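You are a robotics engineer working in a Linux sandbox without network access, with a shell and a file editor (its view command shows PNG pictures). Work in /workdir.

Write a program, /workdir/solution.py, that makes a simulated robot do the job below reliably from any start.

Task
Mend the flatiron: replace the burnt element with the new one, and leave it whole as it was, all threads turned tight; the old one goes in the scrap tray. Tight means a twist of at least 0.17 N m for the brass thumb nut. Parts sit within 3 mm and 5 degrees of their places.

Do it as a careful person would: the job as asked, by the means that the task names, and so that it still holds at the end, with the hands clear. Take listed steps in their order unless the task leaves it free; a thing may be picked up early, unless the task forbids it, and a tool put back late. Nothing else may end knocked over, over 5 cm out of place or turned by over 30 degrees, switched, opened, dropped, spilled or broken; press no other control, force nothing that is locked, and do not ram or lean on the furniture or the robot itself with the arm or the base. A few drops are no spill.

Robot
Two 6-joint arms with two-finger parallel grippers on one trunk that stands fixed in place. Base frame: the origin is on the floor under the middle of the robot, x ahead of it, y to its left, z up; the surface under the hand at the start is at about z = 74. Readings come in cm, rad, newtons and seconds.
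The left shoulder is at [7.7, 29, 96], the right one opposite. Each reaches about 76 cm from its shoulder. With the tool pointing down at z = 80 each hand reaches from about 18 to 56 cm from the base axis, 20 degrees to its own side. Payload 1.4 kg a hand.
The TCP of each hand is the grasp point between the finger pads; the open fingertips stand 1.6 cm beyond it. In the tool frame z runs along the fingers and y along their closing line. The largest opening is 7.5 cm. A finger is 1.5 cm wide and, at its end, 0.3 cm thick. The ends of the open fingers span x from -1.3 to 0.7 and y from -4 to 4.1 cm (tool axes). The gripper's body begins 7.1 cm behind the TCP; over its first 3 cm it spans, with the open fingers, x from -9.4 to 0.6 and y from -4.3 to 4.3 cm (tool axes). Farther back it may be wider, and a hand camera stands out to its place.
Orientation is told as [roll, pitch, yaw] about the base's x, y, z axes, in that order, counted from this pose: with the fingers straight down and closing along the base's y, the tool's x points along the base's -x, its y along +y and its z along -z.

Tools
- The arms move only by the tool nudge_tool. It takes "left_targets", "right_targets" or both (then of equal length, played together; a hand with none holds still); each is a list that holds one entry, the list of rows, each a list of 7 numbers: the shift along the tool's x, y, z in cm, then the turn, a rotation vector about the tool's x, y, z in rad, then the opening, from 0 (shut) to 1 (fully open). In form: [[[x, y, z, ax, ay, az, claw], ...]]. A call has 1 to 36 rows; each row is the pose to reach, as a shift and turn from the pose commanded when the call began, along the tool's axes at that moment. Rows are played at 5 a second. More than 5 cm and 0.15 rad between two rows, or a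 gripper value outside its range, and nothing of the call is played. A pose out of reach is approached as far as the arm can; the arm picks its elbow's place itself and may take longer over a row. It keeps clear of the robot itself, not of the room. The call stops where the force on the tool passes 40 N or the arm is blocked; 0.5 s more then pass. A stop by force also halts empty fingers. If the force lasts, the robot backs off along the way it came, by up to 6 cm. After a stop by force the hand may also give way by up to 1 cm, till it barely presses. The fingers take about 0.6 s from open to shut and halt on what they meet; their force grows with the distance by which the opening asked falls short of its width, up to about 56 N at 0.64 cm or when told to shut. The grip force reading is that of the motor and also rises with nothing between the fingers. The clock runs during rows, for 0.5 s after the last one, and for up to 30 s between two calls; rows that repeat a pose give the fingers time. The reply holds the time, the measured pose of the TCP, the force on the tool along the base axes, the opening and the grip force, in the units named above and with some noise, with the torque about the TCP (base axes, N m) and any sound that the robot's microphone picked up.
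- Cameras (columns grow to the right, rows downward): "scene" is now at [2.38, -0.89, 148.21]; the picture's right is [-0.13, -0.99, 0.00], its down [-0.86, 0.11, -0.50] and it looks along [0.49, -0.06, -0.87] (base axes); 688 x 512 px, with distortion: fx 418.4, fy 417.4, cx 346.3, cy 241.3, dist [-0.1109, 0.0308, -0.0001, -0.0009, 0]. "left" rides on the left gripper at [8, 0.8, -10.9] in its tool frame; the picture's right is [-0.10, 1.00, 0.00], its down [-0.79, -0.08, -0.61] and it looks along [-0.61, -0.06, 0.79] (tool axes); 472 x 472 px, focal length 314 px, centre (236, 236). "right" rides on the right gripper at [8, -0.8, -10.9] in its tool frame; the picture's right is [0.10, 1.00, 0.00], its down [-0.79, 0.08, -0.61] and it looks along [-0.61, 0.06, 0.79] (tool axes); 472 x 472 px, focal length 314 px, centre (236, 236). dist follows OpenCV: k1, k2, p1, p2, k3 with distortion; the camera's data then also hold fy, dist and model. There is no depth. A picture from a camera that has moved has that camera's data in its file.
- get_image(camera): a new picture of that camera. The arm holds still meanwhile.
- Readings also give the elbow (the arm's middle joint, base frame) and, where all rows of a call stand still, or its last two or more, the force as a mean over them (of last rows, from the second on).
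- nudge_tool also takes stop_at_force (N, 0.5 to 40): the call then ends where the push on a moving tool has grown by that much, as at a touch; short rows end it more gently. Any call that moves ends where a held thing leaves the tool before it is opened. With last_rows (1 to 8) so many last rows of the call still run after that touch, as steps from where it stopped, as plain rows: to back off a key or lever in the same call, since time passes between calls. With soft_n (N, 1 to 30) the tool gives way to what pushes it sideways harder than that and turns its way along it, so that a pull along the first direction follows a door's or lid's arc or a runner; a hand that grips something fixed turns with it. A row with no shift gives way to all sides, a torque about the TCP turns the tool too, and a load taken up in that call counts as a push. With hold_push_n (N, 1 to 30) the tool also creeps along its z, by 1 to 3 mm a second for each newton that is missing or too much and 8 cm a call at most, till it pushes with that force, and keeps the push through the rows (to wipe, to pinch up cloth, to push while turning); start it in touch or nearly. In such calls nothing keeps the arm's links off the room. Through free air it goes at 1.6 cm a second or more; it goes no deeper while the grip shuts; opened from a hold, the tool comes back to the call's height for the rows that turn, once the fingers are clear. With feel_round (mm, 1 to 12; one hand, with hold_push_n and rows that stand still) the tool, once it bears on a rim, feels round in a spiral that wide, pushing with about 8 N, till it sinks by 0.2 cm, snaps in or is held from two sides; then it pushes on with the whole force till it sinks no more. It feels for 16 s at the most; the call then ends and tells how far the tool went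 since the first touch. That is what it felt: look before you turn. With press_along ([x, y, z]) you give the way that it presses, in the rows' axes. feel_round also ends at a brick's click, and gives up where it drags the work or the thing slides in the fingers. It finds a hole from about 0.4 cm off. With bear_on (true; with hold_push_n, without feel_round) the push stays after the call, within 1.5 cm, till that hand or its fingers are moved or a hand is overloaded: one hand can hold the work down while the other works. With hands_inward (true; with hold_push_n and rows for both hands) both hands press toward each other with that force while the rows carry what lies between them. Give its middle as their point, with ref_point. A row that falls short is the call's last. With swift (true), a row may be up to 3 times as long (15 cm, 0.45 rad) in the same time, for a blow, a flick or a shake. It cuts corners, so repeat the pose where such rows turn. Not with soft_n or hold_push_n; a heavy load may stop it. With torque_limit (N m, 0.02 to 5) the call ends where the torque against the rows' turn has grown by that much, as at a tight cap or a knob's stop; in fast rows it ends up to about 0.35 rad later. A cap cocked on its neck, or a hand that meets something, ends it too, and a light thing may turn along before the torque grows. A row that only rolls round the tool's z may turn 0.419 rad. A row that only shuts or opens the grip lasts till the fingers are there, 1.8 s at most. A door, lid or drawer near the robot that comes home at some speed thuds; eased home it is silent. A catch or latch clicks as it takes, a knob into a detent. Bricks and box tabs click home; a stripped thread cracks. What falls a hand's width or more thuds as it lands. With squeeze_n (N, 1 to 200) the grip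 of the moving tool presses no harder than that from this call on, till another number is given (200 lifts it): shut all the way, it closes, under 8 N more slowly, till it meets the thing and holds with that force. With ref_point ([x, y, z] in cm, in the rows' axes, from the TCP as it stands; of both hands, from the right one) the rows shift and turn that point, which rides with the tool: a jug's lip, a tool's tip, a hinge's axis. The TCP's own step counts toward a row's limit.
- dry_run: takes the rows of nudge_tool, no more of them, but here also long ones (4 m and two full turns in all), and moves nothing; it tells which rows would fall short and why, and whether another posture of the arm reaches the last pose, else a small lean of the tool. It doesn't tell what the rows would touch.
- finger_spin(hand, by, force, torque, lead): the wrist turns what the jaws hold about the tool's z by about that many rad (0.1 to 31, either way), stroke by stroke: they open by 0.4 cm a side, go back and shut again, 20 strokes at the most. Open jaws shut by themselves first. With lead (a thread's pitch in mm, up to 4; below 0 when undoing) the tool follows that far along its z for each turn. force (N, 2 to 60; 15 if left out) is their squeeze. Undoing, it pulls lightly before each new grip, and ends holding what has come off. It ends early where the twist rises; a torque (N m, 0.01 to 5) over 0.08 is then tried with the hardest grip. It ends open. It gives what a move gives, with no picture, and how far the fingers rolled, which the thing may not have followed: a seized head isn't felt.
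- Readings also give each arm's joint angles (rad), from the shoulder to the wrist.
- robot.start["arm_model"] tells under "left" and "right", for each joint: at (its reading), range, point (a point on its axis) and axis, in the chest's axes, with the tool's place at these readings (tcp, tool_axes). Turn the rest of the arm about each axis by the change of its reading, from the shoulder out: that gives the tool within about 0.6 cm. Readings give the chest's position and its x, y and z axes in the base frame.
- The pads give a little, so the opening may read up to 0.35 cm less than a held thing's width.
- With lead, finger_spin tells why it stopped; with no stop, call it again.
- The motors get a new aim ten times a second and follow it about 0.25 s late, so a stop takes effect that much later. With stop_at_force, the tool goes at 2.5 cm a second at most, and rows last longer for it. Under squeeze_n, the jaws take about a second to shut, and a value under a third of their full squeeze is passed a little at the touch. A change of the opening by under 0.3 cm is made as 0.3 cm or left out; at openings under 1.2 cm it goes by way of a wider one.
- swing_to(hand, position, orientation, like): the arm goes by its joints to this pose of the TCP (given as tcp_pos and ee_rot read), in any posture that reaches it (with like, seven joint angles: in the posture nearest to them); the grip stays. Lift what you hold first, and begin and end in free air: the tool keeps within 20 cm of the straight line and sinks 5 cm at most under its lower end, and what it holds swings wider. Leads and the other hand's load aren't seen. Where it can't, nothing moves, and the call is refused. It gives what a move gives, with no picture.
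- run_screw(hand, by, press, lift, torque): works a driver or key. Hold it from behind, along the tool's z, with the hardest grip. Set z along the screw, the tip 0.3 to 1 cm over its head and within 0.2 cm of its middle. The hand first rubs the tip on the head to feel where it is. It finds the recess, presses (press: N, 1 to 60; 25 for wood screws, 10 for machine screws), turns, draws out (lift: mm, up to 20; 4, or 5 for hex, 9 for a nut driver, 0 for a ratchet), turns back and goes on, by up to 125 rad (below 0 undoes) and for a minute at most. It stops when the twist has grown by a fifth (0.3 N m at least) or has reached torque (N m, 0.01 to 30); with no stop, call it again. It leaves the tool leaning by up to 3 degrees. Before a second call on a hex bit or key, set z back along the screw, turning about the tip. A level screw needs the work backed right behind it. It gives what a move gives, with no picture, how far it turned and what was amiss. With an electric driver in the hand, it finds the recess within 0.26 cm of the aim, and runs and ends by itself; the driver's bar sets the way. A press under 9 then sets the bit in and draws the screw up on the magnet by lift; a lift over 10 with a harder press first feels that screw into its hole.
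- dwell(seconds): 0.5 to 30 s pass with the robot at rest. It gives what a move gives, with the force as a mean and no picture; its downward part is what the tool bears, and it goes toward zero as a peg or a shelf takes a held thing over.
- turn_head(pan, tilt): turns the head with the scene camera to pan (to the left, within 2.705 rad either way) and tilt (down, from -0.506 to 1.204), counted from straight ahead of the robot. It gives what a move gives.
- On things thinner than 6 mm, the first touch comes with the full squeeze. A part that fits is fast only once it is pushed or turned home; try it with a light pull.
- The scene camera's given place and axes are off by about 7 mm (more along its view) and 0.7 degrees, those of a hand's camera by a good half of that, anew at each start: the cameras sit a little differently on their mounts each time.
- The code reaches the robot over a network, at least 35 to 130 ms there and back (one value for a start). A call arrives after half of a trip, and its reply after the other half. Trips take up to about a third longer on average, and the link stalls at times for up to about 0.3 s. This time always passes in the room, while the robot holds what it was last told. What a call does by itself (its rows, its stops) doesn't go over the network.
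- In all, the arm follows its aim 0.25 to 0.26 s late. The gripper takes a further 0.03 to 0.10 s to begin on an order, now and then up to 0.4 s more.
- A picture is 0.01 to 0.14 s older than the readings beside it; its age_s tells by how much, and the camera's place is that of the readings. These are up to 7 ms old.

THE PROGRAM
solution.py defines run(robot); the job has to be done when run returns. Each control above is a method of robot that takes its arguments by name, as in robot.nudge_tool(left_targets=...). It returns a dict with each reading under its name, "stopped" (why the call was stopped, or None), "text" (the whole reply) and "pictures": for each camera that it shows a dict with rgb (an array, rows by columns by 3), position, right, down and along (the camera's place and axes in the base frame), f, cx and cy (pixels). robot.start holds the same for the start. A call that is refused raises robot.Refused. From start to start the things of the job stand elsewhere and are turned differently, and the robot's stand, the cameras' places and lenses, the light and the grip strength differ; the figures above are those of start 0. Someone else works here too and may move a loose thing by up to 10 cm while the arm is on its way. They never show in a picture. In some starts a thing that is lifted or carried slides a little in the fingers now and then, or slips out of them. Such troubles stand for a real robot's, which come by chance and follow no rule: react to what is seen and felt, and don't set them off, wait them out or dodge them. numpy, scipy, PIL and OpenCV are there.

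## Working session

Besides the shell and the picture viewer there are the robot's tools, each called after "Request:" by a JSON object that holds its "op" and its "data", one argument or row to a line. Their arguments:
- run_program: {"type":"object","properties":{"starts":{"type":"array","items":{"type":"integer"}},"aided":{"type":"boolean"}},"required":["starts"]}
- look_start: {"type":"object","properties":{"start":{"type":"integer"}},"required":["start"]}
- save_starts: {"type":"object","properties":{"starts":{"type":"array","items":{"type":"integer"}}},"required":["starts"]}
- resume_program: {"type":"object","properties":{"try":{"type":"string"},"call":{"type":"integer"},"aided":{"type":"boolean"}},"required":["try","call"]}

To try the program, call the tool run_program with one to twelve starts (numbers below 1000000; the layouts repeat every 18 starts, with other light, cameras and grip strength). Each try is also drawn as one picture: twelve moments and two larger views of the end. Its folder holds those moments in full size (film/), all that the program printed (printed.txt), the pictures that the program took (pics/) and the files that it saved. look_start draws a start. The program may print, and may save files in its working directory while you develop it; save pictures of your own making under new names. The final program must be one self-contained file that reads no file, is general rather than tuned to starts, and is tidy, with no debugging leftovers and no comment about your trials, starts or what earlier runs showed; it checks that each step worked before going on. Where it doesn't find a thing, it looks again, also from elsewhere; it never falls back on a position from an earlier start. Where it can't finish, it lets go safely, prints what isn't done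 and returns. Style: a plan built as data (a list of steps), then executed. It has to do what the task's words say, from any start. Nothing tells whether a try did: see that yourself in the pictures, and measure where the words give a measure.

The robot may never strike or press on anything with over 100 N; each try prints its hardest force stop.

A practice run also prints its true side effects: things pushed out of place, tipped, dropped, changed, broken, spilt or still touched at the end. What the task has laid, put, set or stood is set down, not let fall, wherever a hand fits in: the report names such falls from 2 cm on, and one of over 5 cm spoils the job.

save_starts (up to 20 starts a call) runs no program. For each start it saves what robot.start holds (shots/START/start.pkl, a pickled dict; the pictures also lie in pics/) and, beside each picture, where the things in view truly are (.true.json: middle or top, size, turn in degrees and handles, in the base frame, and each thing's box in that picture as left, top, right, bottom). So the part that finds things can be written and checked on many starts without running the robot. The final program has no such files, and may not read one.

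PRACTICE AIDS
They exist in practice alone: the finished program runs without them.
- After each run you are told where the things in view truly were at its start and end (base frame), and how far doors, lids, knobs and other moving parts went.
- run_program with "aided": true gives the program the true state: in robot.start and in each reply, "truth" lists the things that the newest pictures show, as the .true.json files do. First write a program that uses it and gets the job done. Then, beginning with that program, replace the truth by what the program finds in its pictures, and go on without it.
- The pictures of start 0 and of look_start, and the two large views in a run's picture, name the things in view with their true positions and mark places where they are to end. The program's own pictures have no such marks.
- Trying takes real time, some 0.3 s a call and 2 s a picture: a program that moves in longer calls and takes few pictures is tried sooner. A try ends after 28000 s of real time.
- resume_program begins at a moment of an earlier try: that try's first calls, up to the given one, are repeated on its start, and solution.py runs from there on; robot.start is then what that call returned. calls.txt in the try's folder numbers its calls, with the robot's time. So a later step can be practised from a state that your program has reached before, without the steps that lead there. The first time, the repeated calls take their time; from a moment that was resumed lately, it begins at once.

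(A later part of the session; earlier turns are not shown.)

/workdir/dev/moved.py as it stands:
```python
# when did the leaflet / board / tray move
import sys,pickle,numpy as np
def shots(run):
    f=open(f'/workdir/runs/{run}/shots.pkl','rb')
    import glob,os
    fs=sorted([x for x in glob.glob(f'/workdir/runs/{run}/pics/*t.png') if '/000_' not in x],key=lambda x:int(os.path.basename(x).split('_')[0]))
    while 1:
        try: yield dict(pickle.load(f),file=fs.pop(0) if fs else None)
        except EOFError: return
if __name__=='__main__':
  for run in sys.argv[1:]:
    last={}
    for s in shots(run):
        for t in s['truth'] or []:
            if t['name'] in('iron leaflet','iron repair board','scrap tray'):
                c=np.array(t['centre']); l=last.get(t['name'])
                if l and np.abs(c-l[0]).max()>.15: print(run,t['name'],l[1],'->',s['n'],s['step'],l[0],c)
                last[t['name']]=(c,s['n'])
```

```bash
cd /workdir; cat dev/src/50_bench.py dev/src/60_looking.py
```

```text
# --------------------------------------------------------------------------------- the bench

@functools.cache
def footprint(name):
    """Points spread over the underside of the room that a thing takes up."""
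    prism = BULK[name][0]
    spots = np.vstack([prism.outline, prism.rim[4::9], 0.35 * prism.rim[::16] + 0.65 * prism.rim.mean(0)])
    return np.c_[spots, np.full(len(spots), prism.bottom)]


def clearance(points, prisms):
    """The least distance of each set of points from the prisms."""
    return np.min([np.maximum(prism.outside(points), points[..., 2] - prism.top).min(-1) for prism in prisms], axis=0)


class Bench:
    """The robot and what it knows: the `places` of the loose things, the `seats` of the parts
    that ride on a `carrier`, and the `spots` that are kept free to lay things on."""

    def __init__(self, robot):
        self.robot = robot
        self.arms = self.right, self.left = Arm(robot, "right"), Arm(robot, "left")
        self.scene_error, self.levelling = np.eye(4), np.eye(4)
        self.places, self.spots, self.home, self.lost = {"robot": np.eye(4)}, {}, None, None
        self.carrier = {name: "soleplate" for name in SEATS if name != "new element"}
        self.seats = dict(SEATS)
        self.random = np.random.default_rng(0)

    def root(self, name):
        return self.carrier.get(name, name)

    def riders(self, name):
        return [rider for rider in self.carrier if self.carrier[rider] == name]

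    def pose_of(self, name):
        return self.places[self.carrier[name]] @ self.seats[name] if name in self.carrier else self.places[name]

    def shape(self, name, only=None):
        """A loose thing with its riders. With `only`, the other parts just hide that one."""
        members = [(name, np.eye(4))] + [(rider, self.seats[rider]) for rider in self.riders(name)]
        return [prism.moved(seat, only in (None, member)) for member, seat in members for prism in SHAPES[member]]

    def attach(self, name, carrier, seat):
        self.places.pop(name, None)
        self.carrier[name], self.seats[name] = carrier, seat

    def detach(self, name):
        self.places[name] = self.pose_of(name)
        self.carrier.pop(name, None)

    def obstacles(self, *ignored, spots=()):
        ignored = {*ignored, *(arm.held for arm in self.arms)}
        return [prism.moved(T) for name, T in [*self.places.items(), *spots] if name not in ignored
                for prism in BULK[name]]

    def random_spots(self, count):
        return self.places["board"] @ flat(*self.random.uniform([-39, -14, 0, -2], [39, 14, 0, 2], (count, 4)).T)

    def support(self, name, spots):
        """How far the bearing part of a thing lies inside the board's edge."""
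        core = footprint(name) * [0.75, 0.6, 1] - [1.5, 0, 0]
        return -SHAPES["board"][0].outside(apply(inverse(self.places["board"]) @ spots, core)).max(-1)


# ---------------------------------------------------------------------------------- planning

AMPLE = 2.5
BENEATH = {"new element": "sticks", "plate": "burnt element", "burnt element": "tray"}


def reach_ease(bench, arm, tools, lift=5.):
    wrist_room = clearance(apply(inverse(bench.places["board"]), arm.wrist(tools)), BULK["board"])
    return np.min([arm.leeway(tools), arm.leeway(raised(tools, lift)), wrist_room], axis=0)


def hold_ease(bench, arm, name, hold, places):
    """The margin, of reach and of room, with which a hand can take a thing at these places."""
    tools = places @ hold.tool
    room = clearance(apply(tools, hand_hull(hold.opening)), bench.obstacles(name, BENEATH.get(name)))
    return np.minimum(np.minimum(reach_ease(bench, arm, tools), room), AMPLE)


def grips(bench, name):
    return [(arm, hold._replace(yaw=hold.yaw - flip, pitch=pitch)) for arm in bench.arms for hold in HOLDS[name]
            for flip in (0, np.pi) for pitch in (0, -0.25, 0.25, -0.5, 0.5, -0.7)]


def grip_eases(bench, name, places):
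    """How well each grip suits each place; upright grips are liked best."""
    return np.array([hold_ease(bench, arm, name, hold, places) - abs(hold.pitch) for arm, hold in grips(bench, name)])


def work_at(name):
    """The tool poses, each with its gap and lift, that the right hand takes up at a thing's spot."""
    if name == "soleplate":
        return [(SEATS[part] @ HOLDS[part][0].tool, HOLDS[part][0].opening, STUD_TOP + 3.5 - SEATS[part][2, 3])
                for part in SEATS]
    holds = [HOLDS[name][0]] + [WEDGE._replace(opening=WEDGE.width)] * (name == "plate")
    return [(hold.tool, hold.opening, 5.) for hold in holds]


@functools.cache
def claim(name):
    """Points on a thing at its spot and on the hand that works there."""
    points = [apply(tool, hand_hull(gap)) for tool, gap, _ in work_at(name)]
    if name == "soleplate":
        points.append(np.c_[disc(SHAFT, 0, 11.5) * [1.4, 1], np.full(20, 19.5)])
    return np.unique(np.vstack([footprint(name), *points]), axis=0)


def work_ease(bench, name, spots, obstacles):
    """The margin, of reach and of room, with which the right hand can work on a thing at these spots."""
    reaches = [reach_ease(bench, bench.right, spots @ tool, lift) for tool, _, lift in work_at(name)]
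    rooms = [bench.support(name, spots), clearance(apply(spots, claim(name)), obstacles)]
    return np.minimum(np.min(reaches + rooms, axis=0), AMPLE)


def work_spots(bench, name, obstacles):
    spots = bench.random_spots(12000)
    spots = spots[np.minimum(bench.right.leeway(spots @ work_at(name)[0][0]), bench.support(name, spots)) > 0][:1500]
    spots = spots[work_ease(bench, name, spots, obstacles) > 0]
    if not len(spots):
        raise Trouble(f"there is no room for the {name}")
    return spots


def best_spot(bench, name, options, spots, ignored):
    """The option that leaves the most margin beside the spots of the other things, and that margin."""
    others = [(other, spot) for other, spot in spots.items() if other != name]
    ease = work_ease(bench, name, options, bench.obstacles(ignored, spots=others))
    for other, spot in others:
        ease = np.minimum(ease, clearance(apply(inverse(options) @ spot, claim(other)), BULK[name]))
    return options[ease.argmax()], ease.max()


def spot_for(bench, name):
    """The spot kept for a thing, or a new one if something lies there now."""
    obstacles = bench.obstacles(name)
    if name not in bench.spots or work_ease(bench, name, bench.spots[name], obstacles) < 0:
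        bench.spots[name] = best_spot(bench, name, work_spots(bench, name, obstacles), bench.spots, name)[0]
    return bench.spots[name]


def lay_out(bench, choices, fixed):
    """Give each thing a spot, then let them shuffle apart; gives the least margin and the spots."""
    spots, margins = dict(fixed), {}
    for shuffle in np.geomspace(2.5, 0.4, 9):
        for name in (name for name in choices if name not in fixed):
            tried = bench.random.choice(choices[name], 50)
            if name in spots:
                shifts = bench.random.normal(0, shuffle, (50, 4)) * [1, 1, 0, 0.1]
                tried = np.vstack([[spots[name]], spots[name] @ flat(*shifts.T), tried])
            spots[name], margins[name] = best_spot(bench, name, tried, spots, "soleplate")
        if min(margins.values()) >= AMPLE:
            break
    return min(margins.values()), spots


def arrange(bench):
    """Choose where the iron is worked on, at best where it stands, and where its parts wait."""
    obstacles, iron, element = bench.obstacles("soleplate"), bench.places["soleplate"], bench.places["new element"]
    choices = {name: work_spots(bench, name, obstacles)
               for name in ("soleplate", "plate", "cover", "new element", "handle", "knob", "front nut", "rear nut")}
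    for name in ("soleplate", "new element"):
        eases = grip_eases(bench, name, np.array([bench.places[name], *choices[name][:300]]))
        direct = np.minimum(eases[:, :1], eases[:, 1:]).max(0)
        choices[name] = choices[name][:300][direct > direct.max() - 0.6]
    at_hand = hold_ease(bench, bench.right, "new element", ELEMENT_HOLDS[0], element) > 0.5
    may_stay, best = work_ease(bench, "soleplate", iron, obstacles) > 1, 0.5
    for attempt in range(16):
        stays = may_stay and attempt < 2
        margin, spots = lay_out(bench, choices, dict([("new element", element)] * int(at_hand)
                                                     + [("soleplate", iron)] * int(stays)))
        if margin + stays / 2 > best:
            best, bench.spots = margin + stays / 2, spots
        if best > 2:
            break
    if not bench.spots:
        raise Trouble("there is no room to work on the board")


def needed_lift(bench, points):
    """How far each set of points has to rise to pass over the board and everything on it."""
    tops = [np.where(prism.outside(points) < (1.8 if prism.top < FLOOR + 15 else 0), prism.top, FLOOR)
            for prism in bench.obstacles()]
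    return np.maximum(np.max(tops - points[..., 2], axis=(0, -1)) + 1.8, 0)


def direct_ways(arm, goal):
    """Poses on the straight line to a goal, and on the curve along which the joints turn evenly."""
    curve = arm.forward(np.linspace(arm.joints(arm.aim), arm.joints(goal), 41))
    headings = np.unwrap(yaw_of(curve))
    turn = headings[-1] - headings[0]
    lean = step_between(arm.aim, flat(yaw=-turn) @ goal)[3:]
    straight = flat(yaw=np.linspace(0, turn, 41)) @ pose(turn=np.linspace(0, lean, 41)) @ arm.aim
    straight[:, :3, 3] = np.linspace(point(arm.aim), point(goal), 41)
    return straight, curve


def route(bench, arm, goal):
    """A low and short way from straight over the tool to straight over a goal. Loads stay over the board."""
    ways, early = [], np.interp(np.arange(41), [0, 8, 32], [0, 1, 0])[:, None]
    for size, direct in itertools.product(np.linspace(0, 9, 25), direct_ways(arm, goal)):
        first, last = detours = bench.random.normal(0, size, (2, 3)) * [1, 1, 0] * bench.random.integers(0, 2, (2, 1))
        way = pose(early * first + early[::-1] * last) @ direct
        lift = np.pad(needed_lift(bench, arm.hull(way)), 1)
        lift = np.max([lift[:-2], lift[1:-1], lift[2:]], axis=0)
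        way = raised(way, np.minimum(np.maximum.accumulate(lift), np.maximum.accumulate(lift[::-1])[::-1]))
        strain = max(0.2 - arm.leeway(way).min(), 0)
        overhang = max(1 - bench.support(arm.held, way @ arm.grasp).min(), 0) if arm.held else 0
        ways.append((way[:, 2, 3].mean() + 0.3 * np.linalg.norm(detours, axis=1).sum() + 10 * strain + overhang, way))
        if strain + overhang == 0 and lift.max() < max(lift[0], lift[-1], 4) + 1:
            break
    way = min(ways, key=lambda entry: entry[0])[1]
    if arm.leeway(way).min() < -2 or arm.leeway(goal) < -0.5:
        raise Trouble(f"the {arm.name} hand has no free way")
    return way


def travel(bench, arm, goal):
    """Move a hand through free air; the other one first gets out of the way."""
    if goal is not arm.rest:
        withdraw(bench, *(other for other in bench.arms if other is not arm))
    way, pace = route(bench, arm, goal), 2.5 if arm.held else 4.
    if way[0][2, 3] > arm.aim[2, 3] + 1:
        arm.follow(line(arm.aim, way[0], 2.))
    arm.swing(way, pace)
    if way[-1][2, 3] > goal[2, 3] + 0.2:
        arm.follow(line(arm.aim, goal, 2.))


def withdraw(bench, *arms):
    for arm in arms or bench.arms:
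        if arm.miss(arm.rest) > 3:
            travel(bench, arm, arm.rest)


# ----------------------------------------------------------------------------------- looking

ROUND = ("knob", "front nut", "rear nut")
LYING, STANDING, UNSURE = ([1, 1, z, tilt, tilt, 0.1] for z, tilt in ((0.02, 0.001), (0.05, 0.002), (0.7, 0.02)))


def sightings(bench, arm, target, margin=2.5):
    """Random tool poses in free air from which a hand's camera sees a point. A held thing stays level."""
    count, draw = 4000, bench.random.uniform
    if arm.held:
        tools = flat(yaw=draw(-0.7, 0.7, count // 4)) @ arm.aim
        tools[:, :3, 3] = point(arm.aim) + draw([-14, -14, 0], [14, 14, 1.5], (len(tools), 3))
        tools = tools[bench.support(arm.held, tools @ arm.grasp) > -3]
    else:
        heading = np.arctan2(*(target - arm.base[:3, 3])[1::-1])
        tools = (flat(yaw=heading + draw(-1.7, 1.7, count))
                 @ pose(turn=draw([-0.5, -0.7, 0], [0.5, 0.2, 0], (count, 3))) @ downward(0, 0, 0))
        sights = apply(arm.mount, draw([-0.3, -0.6, 1], [0.3, -0.1, 1], (count, 3)) * draw(17, 48, (count, 1)))
        tools[:, :3, 3] = target - np.einsum("nab,nb->na", tools[:, :3, :3], sights)
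    tools = tools[(arm.leeway(tools) > 1) & (tools[:, 2, 3] < 108)]
    hull = arm.hull(tools)
    tools = tools[np.minimum(clearance(hull, bench.obstacles()), hull[..., 2].min(-1) - FLOOR) > margin]
    if not len(tools):
        raise Trouble(f"the {arm.name} camera has no view")
    return tools


def snapshot(bench, arm):
    """A picture of the bench from a hand at rest, less what the hand holds."""
    arm.follow([arm.aim])
    return without_held(bench, arm, arm.photograph())


def without_held(bench, arm, picture):
    for prism in bench.shape(arm.held) if arm.held else []:
        picture.blank(apply(picture.tool @ arm.grasp, prism.corners()))
    return picture


def landmarks(shape):
    edges = contour(shape, vec(0, 0, 40))[0]
    return edges[::1 + len(edges) // 60]


def views(bench, arm, name, count, radius):
    """Pictures from different sides that show the most of a thing and of a rim round it."""
    edges = apply(bench.places[name], landmarks(bench.shape(name)))
    middle = edges.mean(0)
    points = edges + radius * unit((edges - middle) * [1, 1, 0])
    tools = sightings(bench, arm, middle)
    eyes = point(tools @ arm.mount)
    frame = without_held(bench, arm, arm.develop(bench.robot.start["pictures"][arm.name]))
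    merit = (frame.shows(apply(frame.tool @ inverse(tools), points)).mean(1)
             - 0.012 * np.linalg.norm(eyes - middle, axis=1) + 0.5 * unit(eyes - middle)[:, 2])
    pictures = []
    for _ in range(count):
        best = np.argmax(merit - 0.08 * np.abs(arm.joints(tools) - arm.joints(arm.aim)).max(1))
        merit += 0.025 * np.minimum(np.linalg.norm((eyes - eyes[best])[:, :2], axis=1), 12)
        travel(bench, arm, tools[best])
        pictures.append(snapshot(bench, arm))
    return pictures


def overview(bench):
    withdraw(bench)
    picture = Picture(bench.robot.get_image(camera="scene")["pictures"]["scene"])
    picture.eye = bench.levelling @ picture.given @ bench.scene_error
    return picture


def recognise(bench, name, pictures, radius, turn, spread=STANDING, guess=None):
    """Seek a loose thing round its last place, and note where it is; tells whether it was found."""
    shape, guess = bench.shape(name), bench.places[name] if guess is None else guess
    if name in ROUND:
        turn, spread = 0, [*LYING[:5], 1e-4]
    lean, trials = inverse(level(guess, guess[2, 3])) @ guess, []
    clearest = max(pictures, key=lambda picture: picture.shows(apply(guess, landmarks(shape))).mean())
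    for score, T in [*search(shape, guess, clearest, radius, turn), (0.15, guess @ inverse(lean))]:
        T, share, in_view = fit(shape, T @ lean, [clearest], spread)
        taken = radius > 5 and any(apart(T, bench.places[other]) < 2 for other in (*SEATS, "soleplate")
                                   if other in bench.places and other != name)
        trials.append((0 if taken else (score / max(in_view, 0.4) + share * min(in_view / 0.25, 1)) / 2, T))
    merit, T = max(trials, key=lambda trial: trial[0])
    T, share, _ = fit(shape, T, pictures, spread)
    found = min(merit, share) > (0.35 if name == "board" else 0.5)
    if found:
        bench.places[name] = T
    return found


def glance(bench, arm, name):
    """Look for a loose thing from where the hand is."""
    return recognise(bench, name, [snapshot(bench, arm)], 1.5, 0.12)


def locate(bench, arm, name):
    """Find a loose thing from close by; if it is gone, seek it with the head's camera and from afar."""
    def from_near():
        return recognise(bench, name, views(bench, arm, name, 2, 1.5), 4, 0.2, UNSURE)

    def from_head():
        return recognise(bench, name, [overview(bench)], 42, np.pi, LYING, lying @ flat(*point(inverse(lying) @ board)))

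    def from_afar():
        bench.places[name] = lying
        return any(recognise(bench, name, [picture], 14, np.pi) for picture in views(bench, arm, name, 3, 12))

    board, lying = bench.places["board"], level(bench.places[name], FLOOR)
    if not (from_near() or from_head() and from_near() or from_afar() and from_near()):
        raise Trouble(f"the {name} is not to be seen")


def check_grasp(bench, arm):
    """See how the held thing lies in the fingers."""
    if abs(arm.gap - arm.hold.width) > 0.5:
        raise Trouble(f"the {arm.held} has slipped")
    shape, picture = bench.shape(arm.held), arm.photograph()
    spread = [0.3, 0.3, 0.03, 0.01, 0.01, 1e-4] if arm.held in ROUND else [0.3, 0.3, 0.1, 0.03, 0.03, 0.03]
    trials = []
    for x, z, turn in itertools.product((0, -0.5, 0.5), (0, 0.4), (0, -0.1, 0.1)):
        guess = arm.pose @ pose((x, 0, z + 1), (0, turn, 0)) @ pose((0, 0, -1)) @ arm.grasp
        T, share, _ = fit(shape, guess, [picture], spread, (12, 8, 6, 4, 3, 2, 2))
        trials.append((share - 0.12 * bool(trials), T))
        if trials[-1][0] > 0.72:
            break
    share, T = max(trials, key=lambda trial: trial[0])
    if share > 0.4:
        arm.grasp = inverse(arm.pose) @ T
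    return picture


def sits(bench, name, pictures):
    """Whether pictures show a part in its seat."""
    carrier = bench.carrier[name]
    place, seat = bench.places[carrier], bench.seats[name]
    spread = [0.3, 0.3, 0.3] + [1e-4 if name in ROUND else 0.02] * 3
    T, share, _ = fit(bench.shape(carrier, name), place, pictures, spread)
    off = step_between(place @ seat, T @ seat)
    return share > 0.45 and np.linalg.norm(off[:3]) < 0.4 and np.linalg.norm(off[3:]) < 0.08


def find_lost(bench, arm, name):
    """A part that slips over the studs falls into its seat; else it lies on the board."""
    lying = bench.places[name]
    if name in SEATS and apart(lying, bench.places["soleplate"] @ SEATS[name]) < 3:
        pictures = views(bench, arm, "soleplate", 2, 1.5)
        bench.attach(name, "soleplate", raised(SEATS[name], THREAD * name.endswith("nut")))
        if recognise(bench, "soleplate", pictures, 4, 0.2) and sits(bench, name, pictures):
            for rider in bench.riders(name):
                bench.attach(rider, "soleplate", SEATS[rider])
            return
        bench.detach(name)
        bench.places[name] = lying
    locate(bench, arm, name)


# ------------------------------------------------------------------------------------ survey

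def find_things(bench):
    """Find the board and what lies on it with the head's camera."""
    picture, guess = overview(bench), flat(42, -10, FLOOR, -np.pi / 2)
    for name, height, radius, turn in [("board", 0, 30, np.pi / 2), ("soleplate", 0, 42, np.pi),
                                       ("tray", 0, 45, np.pi / 2), ("new element", STICK_HEIGHT, 45, np.pi)]:
        ranges = [(bench.places[name], 4, 0.1)] if name in bench.places else []
        if not any(recognise(bench, name, [picture], *extent, LYING, level(middle, FLOOR + height))
                   for middle, *extent in [*ranges, (guess, radius, turn)]):
            pan, tilt = bench.robot.start["head pan, tilt"] + bench.random.uniform(-0.15, 0.15, 2)
            bench.robot.turn_head(pan=float(pan), tilt=float(tilt))
            raise Trouble(f"the {name} is not to be seen")
        guess = bench.places["board"] = level(bench.places["board"], FLOOR)
    bench.places["sticks"] = level(bench.places["new element"], FLOOR)


def clear_view(bench):
    for arm in bench.arms:
        arm.reset_aim()
        arm.swing([arm.rest])


def tour(bench, arm, count=12):
    """Pictures of the leaflet and the iron from postures that differ as much as they can."""
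    tools = sightings(bench, arm, point(bench.places["board"], 0, 12, 2), 7)
    tools = tools[arm.hull(tools)[..., 2].min(1) > FLOOR + STUD_TOP + 4.5]
    joints, chosen, pictures, slips = arm.joints(tools), [0], [], []
    while len(chosen) < count:
        chosen.append(np.linalg.norm((joints[:, None] - joints[chosen]) / joints.std(0), axis=2).min(1).argmax())
    while chosen:
        chosen.sort(key=lambda k: -np.abs(joints[k] - arm.joints(arm.aim)).max())
        arm.swing([tools[chosen.pop()]])
        pictures.append(snapshot(bench, arm))
        slips.append(step_between(np.eye(4), inverse(arm.reading) @ pictures[-1].given @ inverse(arm.given_mount)))
    arm.swing([arm.rest])
    usual = pose(*np.median(slips, axis=0).reshape(2, 3))
    arm.given_mount = usual @ arm.given_mount
    for picture in pictures:
        picture.tool = picture.tool @ inverse(usual)
    return pictures


def calibrate_arms(bench):
    scene, pictures = overview(bench), {arm: tour(bench, arm) for arm in bench.arms}
    for arm in bench.arms:
        arm.mount = mount_from_fingers(arm, pictures[arm])
    bench.scene_error = calibrate(scene, pictures)


def measure_things(bench):
    """The iron stands level on the board, so it tells how the calibrated frame has to be set straight."""
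    locate(bench, bench.right, "soleplate")
    bench.home = level(bench.places["soleplate"], FLOOR)
    shift = bench.home @ inverse(bench.places["soleplate"])
    bench.levelling = shift @ bench.levelling
    for arm in bench.arms:
        arm.shift(shift)
    find_things(bench)
    bench.places["soleplate"] = bench.home
    locate(bench, bench.right, "new element")
```

```bash
cd /workdir; cat dev/src/70_handling.py dev/src/80_plan.py
```

```text
# ---------------------------------------------------------------------------------- handling

def over(bench, name, tool):
    """A tool pose raised till the fingers are clear of the thing that a part belongs to."""
    root = bench.root(name)
    top = bench.places[root][2, 3] + BULK[root][-1].top
    return raised(tool, max(top + 3.6 - tool[2, 3], 4.5))


def reach_for(bench, arm, name, hold):
    """Set the fingers round a part, after a last look from just above it."""
    root = bench.root(name)
    expected, arm.opening = bench.places[root], hold.opening
    travel(bench, arm, over(bench, name, bench.pose_of(name) @ hold.tool))
    if not glance(bench, arm, root):
        locate(bench, arm, root)
        if apart(bench.places[root], expected) > 2:
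            raise Trouble(f"the {root} has been moved")
        travel(bench, arm, over(bench, name, bench.pose_of(name) @ hold.tool))
    tool = bench.pose_of(name) @ hold.tool
    arm.glide(over(bench, name, tool), 0.35)
    arm.glide(tool)


def grip(arm, name, hold, squeeze=45):
    arm.set_fingers(0, squeeze)
    if abs(arm.gap - hold.width) > 0.4:
        arm.set_fingers(hold.opening)
        raise Trouble(f"the fingers missed the {name}")


def lift(bench, arm, name, hold):
    """Raise a gripped part off the board or off the studs."""
    rise = ENTRY[name] + 2.2 if bench.carrier.get(name) == "soleplate" else 3.
    arm.origin = bench.places.get(name)
    bench.detach(name)
    arm.held, arm.hold, arm.grasp = name, hold, inverse(arm.pose) @ bench.places[name]
    arm.grasp = flat(y=-point(arm.grasp, *hold.spot)[1]) @ arm.grasp
    goal, weight = raised(arm.pose, rise), sum(WEIGHT[member] for member in [name, *bench.riders(name)])
    arm.follow([raised(arm.pose, 0.3)] * int(1 + weight / 2), load=weight)
    arm.glide(goal, 0.6)


def take(bench, arm, name, hold):
    reach_for(bench, arm, name, hold)
    grip(arm, name, hold, 200 if name == "soleplate" else 45)
    lift(bench, arm, name, hold)
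    return check_grasp(bench, arm)


def lower(arm, place, slack):
    """Bring the held thing straight down till it stands, within `slack` of the height of a place."""
    def height():
        return point(inverse(place) @ arm.pose @ arm.grasp, *arm.hold.spot)[2] - arm.hold.spot[2]

    stalls = 0
    while height() > -slack - 0.5 and stalls < 8:
        before = height()
        drop = 0.7 if stalls else np.clip(before - 0.2, 0.7, 1.6)
        arm.steer(place @ flat(z=before - drop) @ inverse(arm.grasp), pace=0.6)
        if before - height() > 0.3 * drop and arm.pressure < 0.95:
            stalls = 0
        elif height() < slack:
            return
        else:
            stalls += 1
            arm.jiggle(0.3 + 0.06 * stalls, stalls)
    raise Trouble(f"the {arm.held} doesn't come to rest in its place")


def let_go(bench, arm):
    """Open the fingers without dragging the thing, and rise clear of it."""
    name = arm.held
    arm.follow([arm.pose] * int(1 + arm.load / 2), load=0.)
    if name not in bench.carrier:
        bench.places[name] = arm.pose @ arm.grasp
    arm.held = None
    arm.set_fingers(arm.hold.opening)
    arm.glide(over(bench, name, arm.pose), 0.6)


def set_down(bench, arm, place):
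    travel(bench, arm, raised(place @ inverse(arm.grasp), 2.2))
    check_grasp(bench, arm)
    lower(arm, place, 0.8)
    let_go(bench, arm)


def carry(bench, name, goal):
    """Bring a loose thing to a goal, by way of a free spot if no grip serves both ends."""
    def move(place):
        ease = grip_eases(bench, name, np.array([bench.places[name], place])).min(1)
        if ease.max() < -0.7:
            raise Trouble(f"no hand can move the {name}")
        arm, hold = grips(bench, name)[np.argmax(ease + bench.random.normal(0, 0.08, len(ease)))]
        take(bench, arm, name, hold)
        set_down(bench, arm, place)
        if not glance(bench, arm, name):
            locate(bench, arm, name)
        if apart(bench.places[name], place) > 1.5:
            raise Trouble(f"the {name} isn't where it was put")

    ends = grip_eases(bench, name, np.array([bench.places[name], goal]))
    if ends.min(1).max() < 0.3:
        stops = bench.random_spots(2000)
        room = np.minimum(bench.support(name, stops), clearance(apply(stops, footprint(name)), bench.obstacles(name)))
        stops = stops[room > 2][:300]
        between = grip_eases(bench, name, stops)
        ease = np.min([np.minimum(between, end[:, None]).max(0) for end in ends.T], axis=0)
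        if len(stops) and ease.max() > ends.min(1).max() + 0.1:
            move(stops[ease.argmax()])
    move(goal)


def depth_on_studs(bench, arm):
    """How far the held part has gone down past the tips of the studs or the shaft."""
    part = inverse(bench.places["soleplate"] @ SEATS[arm.held]) @ arm.pose @ arm.grasp
    return ENTRY[arm.held] - max(point(part, x)[2] for x in ([0] if arm.held in ROUND else STUDS))


def sight_shaft(seat, picture):
    """The knob's seat as the tip of the shaft shows it, for the thermostat has play."""
    tip = [Prism(disc(0, 0, 0.3), ENTRY["knob"], ENTRY["knob"])]
    trials = [fit(tip, seat, [picture], [0.3, 0.3, 1e-3, 1e-4, 1e-4, 1e-4], (2, 2, 1.5, 1.5), seat @ flat(x, y))
              for x, y in itertools.product((0, -0.12, 0.12), repeat=2)]
    shifts = [point(inverse(seat) @ T) for T, share, in_view in trials if share * in_view > 0.7]
    return seat @ pose(np.median(shifts, axis=0)) if shifts else seat


def sight_seat(bench, arm):
    """Hover over the iron and see where the held part's seat is. A wide part has to go aside for that."""
    def seat():
        return bench.places["soleplate"] @ SEATS[name]

    def hover():
        height = ENTRY[name] + 1.5 * arm.hold.width if name in ROUND else STUD_TOP + 2.5 - SEATS[name][2, 3]
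        travel(bench, arm, seat() @ flat(z=height) @ inverse(arm.grasp))
        return without_held(bench, arm, check_grasp(bench, arm))

    name = arm.held
    picture = hover()
    if name in (*ROUND, "handle") and recognise(bench, "soleplate", [picture], 1.5, 0.12):
        return sight_shaft(seat(), picture) if name == "knob" else seat()
    if not recognise(bench, "soleplate", views(bench, arm, "soleplate", 2, 0.5), 4, 0.2):
        bench.lost = arm, "soleplate"
        raise Trouble("the iron isn't where it was")
    hover()
    return seat()


def dab(bench, arm, seat):
    """Try to start the held part over a seat; tells where it came down and whether it went on."""
    target = seat @ flat(z=ENTRY[arm.held]) @ inverse(arm.grasp)
    arm.glide(raised(target, 0.4), 0.09)
    hover = arm.aim
    arm.steer(raised(target, -0.9), pace=0.35)
    check_grasp(bench, arm)
    landing = arm.pose @ arm.grasp
    if depth_on_studs(bench, arm) < 0.45:
        arm.jiggle(0.3, bench.random.uniform(0, np.pi), 2)
        check_grasp(bench, arm)
    if depth_on_studs(bench, arm) > 0.45:
        return arm.pose @ arm.grasp, True
    arm.follow(line(arm.aim, raised(hover, 0.4), 1.))
    check_grasp(bench, arm)
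    return landing, False


def catch_chance(misses):
    return 0.85 * np.exp(-(np.linalg.norm(misses, axis=-1) / 0.15) ** 4)


def thread_on(bench, name):
    """Fetch a part and dab it on the tips, each time where it is likeliest to go on; gives its seat as felt."""
    arm, hold = bench.right, HOLDS[name][0]
    if hold_ease(bench, arm, name, hold, bench.places[name]) < -0.1:
        carry(bench, name, spot_for(bench, name))
    take(bench, arm, name, hold)
    offsets = np.array(list(itertools.product(np.linspace(-0.4, 0.4, 21), repeat=2)))
    odds, drift = np.exp(-(offsets ** 2).sum(1) / 0.02), np.zeros(2)
    for _ in range(4):
        seat, odds = sight_seat(bench, arm), np.sqrt(odds)
        for _ in range(5):
            best = offsets[np.argmax(catch_chance(offsets[:, None] - offsets) @ odds)]
            landing, went_on = dab(bench, arm, seat @ flat(*best - drift))
            landed = point(inverse(seat) @ landing)[:2]
            if went_on:
                return seat @ flat(*landed)
            odds *= 1 - catch_chance(offsets - landed)
            drift += 0.5 * (landed - best)
    raise Trouble(f"the {name} doesn't go on")


# -------------------------------------------------------------------------------------- nuts

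SWEEP, TIGHT, WRIST_SPRING = 1.7, 0.33, 7.2


def nut_hold(bench, name, turn):
    """The hold on a nut with the wrist turned so far from its middle."""
    nut = bench.pose_of(name)
    heading = np.arctan2(*(nut[:3, 3] - bench.right.base[:3, 3])[1::-1])
    return NUT_HOLDS[0]._replace(yaw=heading + turn - yaw_of(nut))


def wrist_turn(bench, name):
    return wrap(yaw_of(bench.right.aim) - yaw_of(bench.pose_of(name) @ nut_hold(bench, name, 0).tool))


def turn_wrist(bench, name, end):
    start = wrist_turn(bench, name)
    turns = np.linspace(start, end, int(abs(end - start) / 0.35) + 2)[1:]
    bench.right.follow([bench.pose_of(name) @ nut_hold(bench, name, turn).tool for turn in turns], swift=True)


def turns_out(bench, name):
    return (bench.seats[name] - SEATS[name])[2, 3] / PITCH


def stroke(bench, name, end, squeeze):
    """Grip a nut and turn it as far as the wrist goes."""
    grip(bench.right, name, NUT_HOLDS[0], squeeze)
    turns = turns_out(bench, name) + 0.99 * (end - wrist_turn(bench, name)) / (2 * np.pi)
    bench.seats[name] = raised(SEATS[name], np.clip(PITCH * turns, 0, THREAD))
    turn_wrist(bench, name, end)


def wind_back(bench, name, end):
    """Let a nut go, turn the wrist back, and see whether the iron has shifted."""
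    arm = bench.right
    arm.set_fingers(NUT_HOLDS[0].opening)
    turn_wrist(bench, name, end)
    place, share, _ = fit(bench.shape("soleplate"), bench.places["soleplate"], [arm.photograph()],
                          [0.1, 0.1, 1e-3, 1e-4, 1e-4, 0.02], (12, 8, 6, 4, 3, 2))
    if share > 0.5:
        bench.places["soleplate"] = place


def comes_away(arm):
    """Try a gripped nut with a light pull."""
    start = arm.pose
    for _ in range(2):
        arm.follow(line(arm.aim, raised(arm.aim, 0.7), 0.4))
        if arm.pressure < -0.9:
            break
    return arm.pose[2, 3] - start[2, 3] > 0.7


def unscrew(bench, name):
    arm = bench.right
    reach_for(bench, arm, name, nut_hold(bench, name, -SWEEP))
    for _ in range(20):
        stroke(bench, name, SWEEP, 25)
        if turns_out(bench, name) > THREAD / PITCH - 0.01 and comes_away(arm):
            bench.seats[name] = inverse(bench.places["soleplate"]) @ arm.pose @ inverse(NUT_HOLDS[0].tool)
            return lift(bench, arm, name, NUT_HOLDS[0])
        wind_back(bench, name, -SWEEP)
    raise Trouble(f"the {name} doesn't come off")


def turn_tight(bench, name):
    """Bear on a nut, so that the iron stays, and turn it in small steps; tells whether it got tight."""
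    arm = bench.right
    grip(arm, name, NUT_HOLDS[0], 200)
    arm.follow(line(arm.aim, raised(arm.pose, -1.3), 0.7))
    twists = [0., 0.]
    while np.mean(twists[-2:]) < TIGHT and wrist_turn(bench, name) > -SWEEP:
        step = np.clip(0.5 * (TIGHT + 0.03 - max(twists[-2:])), 0.03, 0.13)
        arm.follow([stepped(arm.aim, vec(0, 0, 0, 0, 0, -step))])
        twists.append((arm.twist + WRIST_SPRING * step_between(arm.aim, arm.pose)[5]) / 2)
    arm.follow(line(arm.aim, arm.pose, 0.7))
    return np.mean(twists[-2:]) >= TIGHT


# ------------------------------------------------------------------------------------- steps

def bring_iron(bench):
    if apart(bench.places["soleplate"], bench.spots["soleplate"]) > 1:
        carry(bench, "soleplate", bench.spots["soleplate"])
        locate(bench, bench.right, "soleplate")


def take_off(bench, name):
    arm = bench.right
    if bench.root(name) == "plate" != name:
        return
    if name not in bench.carrier:
        return carry(bench, name, spot_for(bench, name))
    if name.endswith("nut"):
        unscrew(bench, name)
    else:
        picture = take(bench, arm, name, HOLDS[name][0])
        if name == "plate":
            bench.places["plate"] = picture.tool @ arm.grasp
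            bench.attach("burnt element", "plate", inverse(SEATS["plate"]) @ SEATS["burnt element"])
            if not sits(bench, "burnt element", [picture]):
                bench.attach("burnt element", "soleplate", SEATS["burnt element"])
    set_down(bench, arm, raised(spot_for(bench, name), 0.3 * len(bench.riders(name))))


def pry_apart(bench):
    """The burnt element may be baked onto the plate: spread the fingers between them."""
    arm = bench.right
    if bench.carrier.get("burnt element") != "plate":
        return
    reach_for(bench, arm, "plate", WEDGE)
    for gap in np.linspace(4, WEDGE.width, 5):
        arm.set_fingers(gap)
    parted = arm.gap > WEDGE.width - 0.5
    arm.set_fingers(WEDGE.width - 1)
    arm.glide(over(bench, "plate", arm.pose), 0.6)
    if not parted:
        raise Trouble("the burnt element doesn't come off the plate")
    bench.detach("burnt element")
    bench.places["plate"] = bench.places["plate"] @ flat(1.4)
    bench.places["burnt element"] = bench.places["burnt element"] @ flat(-0.8)


def put_on(bench, name):
    arm = bench.right
    if name in bench.carrier:
        return
    lower(arm, thread_on(bench, name), 0.35)
    bench.attach(name, "soleplate", SEATS[name])
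    let_go(bench, arm)
    pictures = [snapshot(bench, arm)]
    if not (recognise(bench, "soleplate", pictures, 1.5, 0.12) and sits(bench, name, pictures)):
        bench.detach(name)
        bench.lost = arm, name
        raise Trouble(f"the {name} doesn't sit right")


def screw_on(bench, name):
    arm = bench.right
    if name in bench.carrier:
        reach_for(bench, arm, name, nut_hold(bench, name, SWEEP))
    else:
        thread_on(bench, name)
        bench.attach(name, "soleplate", raised(SEATS[name], THREAD))
        arm.held, arm.load = None, 0.
    while turns_out(bench, name) > 0.2:
        to_go = 2 * np.pi * (turns_out(bench, name) - 0.12)
        stroke(bench, name, max(wrist_turn(bench, name) - to_go, -SWEEP), 12)
        wind_back(bench, name, SWEEP)
    for _ in range(6):
        if turn_tight(bench, name):
            arm.set_fingers(NUT_HOLDS[0].opening)
            return arm.glide(over(bench, name, arm.pose), 0.6)
        wind_back(bench, name, SWEEP)
    raise Trouble(f"the {name} doesn't get tight")


def scrap(bench):
    tray = bench.places["tray"]
    arm = min(bench.arms, key=lambda arm: apart(arm.base, tray))
    locate(bench, arm, "tray")
    goals = bench.places["tray"] @ flat(yaw=[0, np.pi]) @ flat(0.2, z=TRAY_FLOOR)
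    here, *ends = grip_eases(bench, "burnt element", np.array([bench.places["burnt element"], *goals])).T
    carry(bench, "burnt element", goals[np.argmax(np.max(ends, 1) + np.minimum(ends, here).max(1).clip(0) / 2)])


def return_iron(bench):
    if apart(bench.places["soleplate"], bench.home) > 2.5:
        carry(bench, "soleplate", bench.home)


def inspect(bench):
    pictures = views(bench, bench.right, "soleplate", 2, 1.5)
    if not recognise(bench, "soleplate", pictures, 4, 0.2, UNSURE):
        raise Trouble("the iron is not to be seen")
    for name in ("cover", "knob", "handle", "front nut", "rear nut"):
        if not sits(bench, name, pictures):
            raise Trouble(f"the {name} doesn't sit right")


# -------------------------------------------------------------------------------------- plan

PLAN = [
    ("clear the head's view", clear_view),
    ("find the things", find_things),
    ("calibrate the arms", calibrate_arms),
    ("measure the things", measure_things),
    ("share out the board", arrange),
    ("bring the iron within reach", bring_iron),
    ("undo the front nut", take_off, "front nut"),
    ("undo the rear nut", take_off, "rear nut"),
    ("take off the handle", take_off, "handle"),
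    ("take off the knob", take_off, "knob"),
    ("take off the cover", take_off, "cover"),
    ("take off the plate", take_off, "plate"),
    ("take off the burnt element", take_off, "burnt element"),
    ("put on the new element", put_on, "new element"),
    ("free the plate", pry_apart),
    ("put on the plate", put_on, "plate"),
    ("put on the cover", put_on, "cover"),
    ("put on the knob", put_on, "knob"),
    ("put on the handle", put_on, "handle"),
    ("tighten the front nut", screw_on, "front nut"),
    ("tighten the rear nut", screw_on, "rear nut"),
    ("scrap the burnt element", scrap),
    ("put the iron back", return_iron),
    ("inspect the iron", inspect),
    ("draw the hands back", withdraw),
]
ATTEMPTS = 6


def free_hand(bench, arm):
    """Put back whatever a hand still holds; what has slipped out of it is noted as lost."""
    name = arm.held
    if name and abs(arm.gap - arm.hold.width) < 0.5:
        if name in SEATS and apart(arm.pose @ arm.grasp, bench.places["soleplate"] @ SEATS[name]) < 1.5:
            arm.glide(raised(arm.pose, max(depth_on_studs(bench, arm) + 2.2, 0)), 0.6)
        place, arm.origin = arm.origin, None
        set_down(bench, arm, spot_for(bench, name) if place is None else place)
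    elif name:
        bench.places[name], bench.lost = level(arm.pose @ arm.grasp, FLOOR), (arm, name)
        arm.held, arm.load = None, 0.
    if arm.opening == 0:
        arm.set_fingers(arm.gap + 1.3)


def recover(bench):
    """After a mishap, free the hands, draw them back and find what is lost."""
    for arm in bench.arms:
        free_hand(bench, arm)
    withdraw(bench)
    for arm in bench.arms:
        arm.reset_aim()
    if bench.lost:
        find_lost(bench, *bench.lost)
        bench.lost = None


def give_up(bench):
    for arm in bench.arms:
        free_hand(bench, arm)
    withdraw(bench)


def carry_out(bench, title, action, *arguments):
    for attempt in range(ATTEMPTS):
        try:
            if attempt and action is not give_up:
                recover(bench)
            action(bench, *arguments)
            return True
        except (Trouble, bench.robot.Refused) as trouble:
            print(f"Couldn't {title}: {trouble}.")
    return False


def run(robot):
    bench = Bench(robot)
    for number, step in enumerate(PLAN):
        if not carry_out(bench, *step):
            carry_out(bench, "let go safely", give_up)
            print("Not done: " + "; ".join(title for title, *_ in PLAN[number:]) + ".")
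            return
    print("The iron is mended.")
```

```bash
cd /workdir; cat dev/ld.py; cat dev/dbg.py; cat dev/ed.py; cat dev/lg.sh; ls runs | tail -32; nproc; free -g
```

```text
# load a saved state into a Bench (offline)
import sys,pickle; sys.path.insert(0,'/workdir/dev')
import sol; from sol import *
np.set_printoptions(precision=2,suppress=True,linewidth=200)
class R:
    class Refused(Exception): pass
def load(run,k):
    r=R(); r.start=pickle.load(open(f'/workdir/runs/{run}/start.pkl','rb')); st=pickle.load(open(f'/workdir/runs/{run}/state{k}.pkl','rb'))
    b=Bench(r); vars(b).update(st['bench'])
    for a in b.arms: vars(a).update(st['arms'][a.name]); a.hold=a.hold and Hold(*a.hold)
    return b
import glob,json
from moved import shots
def pic(run,s):
    f=[s['file']]
    d=dict(rgb=cv2.imread(f[0])[...,::-1],f=s['f'],cx=236,cy=236,position=[0,0,0],right=[1,0,0],down=[0,1,0],along=[0,0,1])
    class A: mount=inverse(s['tool'])@s['eye']; gap=s['gap']; pose=s['tool']
    P=Arm.develop(A,d); P.raw=d['rgb']; return P
def crop(P,items,size=400,pad=1.25,gamma=.7,label='',dots=True):
    pts=[]
    for shape,T in items:
        p=apply(T,contour(shape,point(inverse(T)@P.eye))[0]); pts.append(P.project(p[P.shows(p)]))
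    a=np.vstack(pts); c=(a.min(0)+a.max(0))/2; s=size/((a.max(0)-a.min(0)).max()*pad)
    M=np.array([[-s,0,size/2+s*c[0]],[0,-s,size/2+s*c[1]]]); im=cv2.warpAffine((255*(P.raw/255)**gamma).astype(np.uint8)[...,::-1].copy(),M,(size,size),flags=cv2.INTER_CUBIC)
    for q,col in zip(pts if dots else [],[(0,255,0),(255,0,255),(255,255,0)]):
        for u in q@M[:,:2].T+M[:,2]: cv2.circle(im,tuple((u*16).astype(int)),22,col,-1,cv2.LINE_AA,4)
    cv2.putText(im,str(label),(3,14),0,.5,(0,255,255)); return im
def sheet(ims,cols,f='/workdir/view/m.png'):
    ims=ims+[ims[0]*0]*(-len(ims)%cols); cv2.imwrite(f,np.vstack([np.hstack(ims[i:i+cols]) for i in range(0,len(ims),cols)]))
def bench_of(s):
    b=Bench.__new__(Bench); b.places,b.carrier,b.seats=dict(s['places']),dict(s['carrier']),dict(s['seats']); return b


# ================= dev layer =================
import pickle, time, base64, traceback, sys
np.set_printoptions(precision=2, suppress=True, linewidth=250)
class D: n=0; t0=time.time(); clock=0; pic=0; truth=[]; f=None; recs=[]; bench=None; step=''
def log(*a):
    if D.f is None: D.f=open('log.txt','w')
    print(f'{D.n:4d} {D.clock:6.1f}',*a,file=D.f,flush=True)
def pp(T): return f'[{T[0,3]:.2f} {T[1,3]:.2f} {T[2,3]:.2f} y{np.degrees(yaw_of(T)):.1f} t{np.degrees(T[:2,2]).round(1)}]'
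def ss(s): return f'{s[:3]}{np.degrees(s[3:]).round(1)}'
def tlog(*names):
    for t in D.truth or []:
        if not names or any(n.split()[-1] in t['name'] for n in names):
            if 'leaflet' not in t['name']: log('      T',t['name'],t.get('centre'),t['yaw'],t.get('tilt'),t.get('foot_top_z'))
class Proxy:
    def __init__(s,r): s.r=r; s.start=r.start; s.Refused=r.Refused
    def __getattr__(s,k):
        def call(**kw):
            D.n+=1; o=getattr(s.r,k)(**kw); D.clock=o.get('clock',D.clock); D.truth=o.get('truth')
            x=[l for l in o['text'].split('\n') if l and not l.startswith(('clock','left','right','chest','head','truth'))]
            if x and k!='get_image': log('   TEXT',x)
            return o
        return call
def overlay(tag,pictures,items):
    ims=[]
    for P in pictures[:3]:
        s=1.5; im=cv2.resize((255*(P.rgb/255)**.7).astype(np.uint8)[...,::-1],None,fx=s,fy=s)
        for shape,T in items:
            p=apply(T,contour(shape,point(inverse(T)@P.eye))[0])
            if len(p):
                for a in (P.project(p[P.shows(p)])+.5)*s-.5: cv2.circle(im,tuple((a*16).astype(int)),14,(0,255,0),-1,cv2.LINE_AA,4)
        ims.append(im[::-1,::-1] if im.shape[0]==im.shape[1] else im)
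    D.pic+=1; nm=f'o{D.n:04d}_{tag.replace(" ","_")}'; cv2.imwrite(nm+'.jpg',np.hstack(ims),[1,80]); return nm
def state(b): return dict(bench={k:v for k,v in vars(b).items() if k not in('robot','arms','left','right')},arms={a.name:{k:(tuple(v) if isinstance(v,Hold) else v) for k,v in vars(a).items() if k!='robot'} for a in b.arms},n=D.n)
def wrapf(owner,name):
    def deco(g):
        f=getattr(owner,name) if owner else globals()[name]
        w=lambda *a,**k:g(f,*a,**k)
        setattr(owner,name,w) if owner else globals().__setitem__(name,w)
    return deco
@wrapf(Arm,'follow')
def _(f,a,aims,**k):
    try: f(a,aims,**k)
    finally: log('  ',a.name[0],'/'.join(x.name for x in traceback.extract_stack()[-9:-2] if x.name[0] not in '_<')[-38:],len(aims),pp(a.pose),'lag',ss(step_between(a.aim,a.pose)),'F',a.reply[a.name+'_contact_force'],'tw',a.twist,'g',a.gap,a.reply[a.name+'_gripper_force'])
@wrapf(Arm,'photograph')
def _(f,a):
    P=f(a); P.n=D.n; b=D.bench
    with open('shots.pkl','ab') as o: pickle.dump(dict(n=D.n,arm=a.name,step=D.step,eye=P.eye,tool=P.tool,gap=a.gap,f=P.focal[0],held=a.held,grasp=a.grasp,places=b.places,carrier=b.carrier,seats=b.seats,truth=D.truth),o)
    return P
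@wrapf(None,'fit')
def _(f,*a,**k): o=f(*a,**k); D.recs.append(o); return o
@wrapf(None,'search')
def _(f,*a,**k): o=f(*a,**k); D.scores=[s for s,_ in o]; return o
@wrapf(None,'recognise')
def _(f,b,name,pics,*a,**k):
    D.recs=[]; old=b.places.get(name,np.eye(4)); t=time.process_time(); ok=f(b,name,pics,*a,**k); T=D.recs[-1][0]
    log('SEE',name,ok,pp(T),'d',ss(step_between(old,T)),'score',np.array(D.scores),'share',np.array([r[1] for r in D.recs]),'view',np.array([r[2] for r in D.recs]),f'{time.process_time()-t:.1f}s',overlay('see '+name,pics,[(b.shape(name),T)])); tlog(name); return ok
@wrapf(None,'check_grasp')
def _(f,b,a):
    D.recs=[]; old=a.grasp; P=f(b,a)
    log('GRASP',a.held,'d',ss(step_between(old,a.grasp)),'nom',ss(step_between(inverse(a.hold.tool),a.grasp)),'share',np.array([r[1] for r in D.recs]),pp(a.pose@a.grasp),overlay('grasp '+a.held,[P],[(b.shape(a.held),P.tool@a.grasp)])); tlog(a.held); return P
@wrapf(None,'sits')
def _(f,b,name,pics):
    ok=f(b,name,pics); c=b.carrier[name]; T,q,v=D.recs[-1]
    log('SITS',name,ok,ss(step_between(b.places[c]@b.seats[name],T@b.seats[name])),round(q,2),round(v,2),overlay('sits '+name,pics,[(b.shape(c,name),T)])); tlog(name,'soleplate'); return ok
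@wrapf(None,'depth_on_studs')
def _(f,b,a):
    d=f(b,a)
    if getattr(D,'dn',0)!=D.n: D.dn=D.n; log('DEPTH',a.held,round(d,2),pp(inverse(b.places['soleplate']@SEATS[a.held])@a.pose@a.grasp)); tlog(a.held,'soleplate')
    return d
@wrapf(None,'lower')
def _(f,a,place,*x):
    try: return f(a,place,*x)
    finally: log('LOWER',a.held,pp(inverse(place)@a.pose@a.grasp)); tlog(a.held,'soleplate')
@wrapf(None,'wind_back')
def _(f,b,name,*x):
    o=f(b,name,*x); log('WIND',name,round(turns_out(b,name),2),pp(b.places['soleplate']),np.array(D.recs[-1][1:])); tlog(name,'soleplate'); return o
@wrapf(None,'turn_tight')
def _(f,b,name):
    tlog(name); o=f(b,name); log('TIGHT',name,o); tlog(name,'soleplate'); return o
@wrapf(None,'recover')
def _(f,b,*x):
    log('RECOVER'); tlog(); D.fails=getattr(D,'fails',0)+1
    if D.fails>MAXFAIL: raise KeyboardInterrupt
    return f(b,*x)
@wrapf(Trouble,'__init__')
def _(f,s,*a): f(s,*a); log('TROUBLE',*a)
@wrapf(None,'carry_out')
def _(f,b,title,*x):
    D.bench=b; D.step=title; k=TITLES.index(title); log('STEP',k,title,int(time.time()-D.t0)); pickle.dump(state(b),open(f'state{k}.pkl','wb'))
    if k==STOP: raise KeyboardInterrupt
    if k==5: log('SPOTS',{n:pp(T) for n,T in b.spots.items()},[np.degrees(a.offsets) for a in b.arms])
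    return f(b,title,*x)
TITLES=[s[0] for s in PLAN]+["let go safely"]
@wrapf(None,'run')
def _(f,robot):
    r=Proxy(robot)
    if RESUME:
        k,st,start=pickle.loads(base64.b64decode(RESUME)); r.start=start; D.n=st['n']; del PLAN[:k]
        for c in start['pictures'].values(): c['rgb']=np.zeros(c['rgb'],np.uint8)
        @wrapf(Bench,'__init__')
        def _(g,b,robot):
            g(b,robot); vars(b).update(st['bench'])
            for a in b.arms: vars(a).update(st['arms'][a.name]); a.hold=a.hold and Hold(*a.hold)
    else: pickle.dump(robot.start,open('start.pkl','wb'))
    try: f(r)
    except KeyboardInterrupt: print('dev stop at',D.step)
    except Exception: log(traceback.format_exc()); print('CRASH',D.step,traceback.format_exc()[-300:])
    import resource; log('END',int(time.time()-D.t0),resource.getrusage(0).ru_maxrss//1000,'MB cpu',int(time.process_time()))
@wrapf(None,'sight_shaft')
def _(f,seat,P):
    T=f(seat,P); log('SHAFT',point(inverse(seat)@T),np.array([r[1]*r[2] for r in D.recs[-9:]]),overlay('shaft',[P],[([Prism(disc(0,0,.3),.8,.8)],T)])); tlog('thermostat','knob','soleplate'); return T
import glob
def sub(f,a,b,n=1):
    f=glob.glob(f'/workdir/dev/src/{f}*')[0] if not f.startswith(('dev','/')) else f
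    s=open(f).read(); assert a in s,(f,a); open(f,'w').write(s.replace(a,b,n))
#!/bin/sh
# lg.sh run from to [width]
awk -v a=$2 -v b=$3 '$1>=a && $1<=b' /workdir/runs/$1/log.txt | sed -E 's/^ *([0-9]+) +[0-9.]+ +/\1 /; s/^([0-9]+ [rl]) [a-z_\/]*\/([a-z_]+\/[a-z_]+) /\1 \2 /; s/ +/ /g; s/\[ /[/g; s/ \]/]/g; s/ o[0-9]{4}_.*//' | cut -c1-${4:-190}
018_start0
018_start1
018_start10
018_start14
018_start2
018_start3
018_start4
018_start5
018_start6
018_start7
018_start8
018_start9
019_start0
019_start1
019_start14
019_start17
019_start2
019_start3
019_start4
019_start7
019_start8
019_start9
020_start41
020_start42
020_start44
020_start46
020_start47
020_start48
020_start49
020_start50
020_start51
020_start52
2
               total        used        free      shared  buff/cache   available
Mem:               3           0           3           0           0           3
Swap:              0           0           0
```

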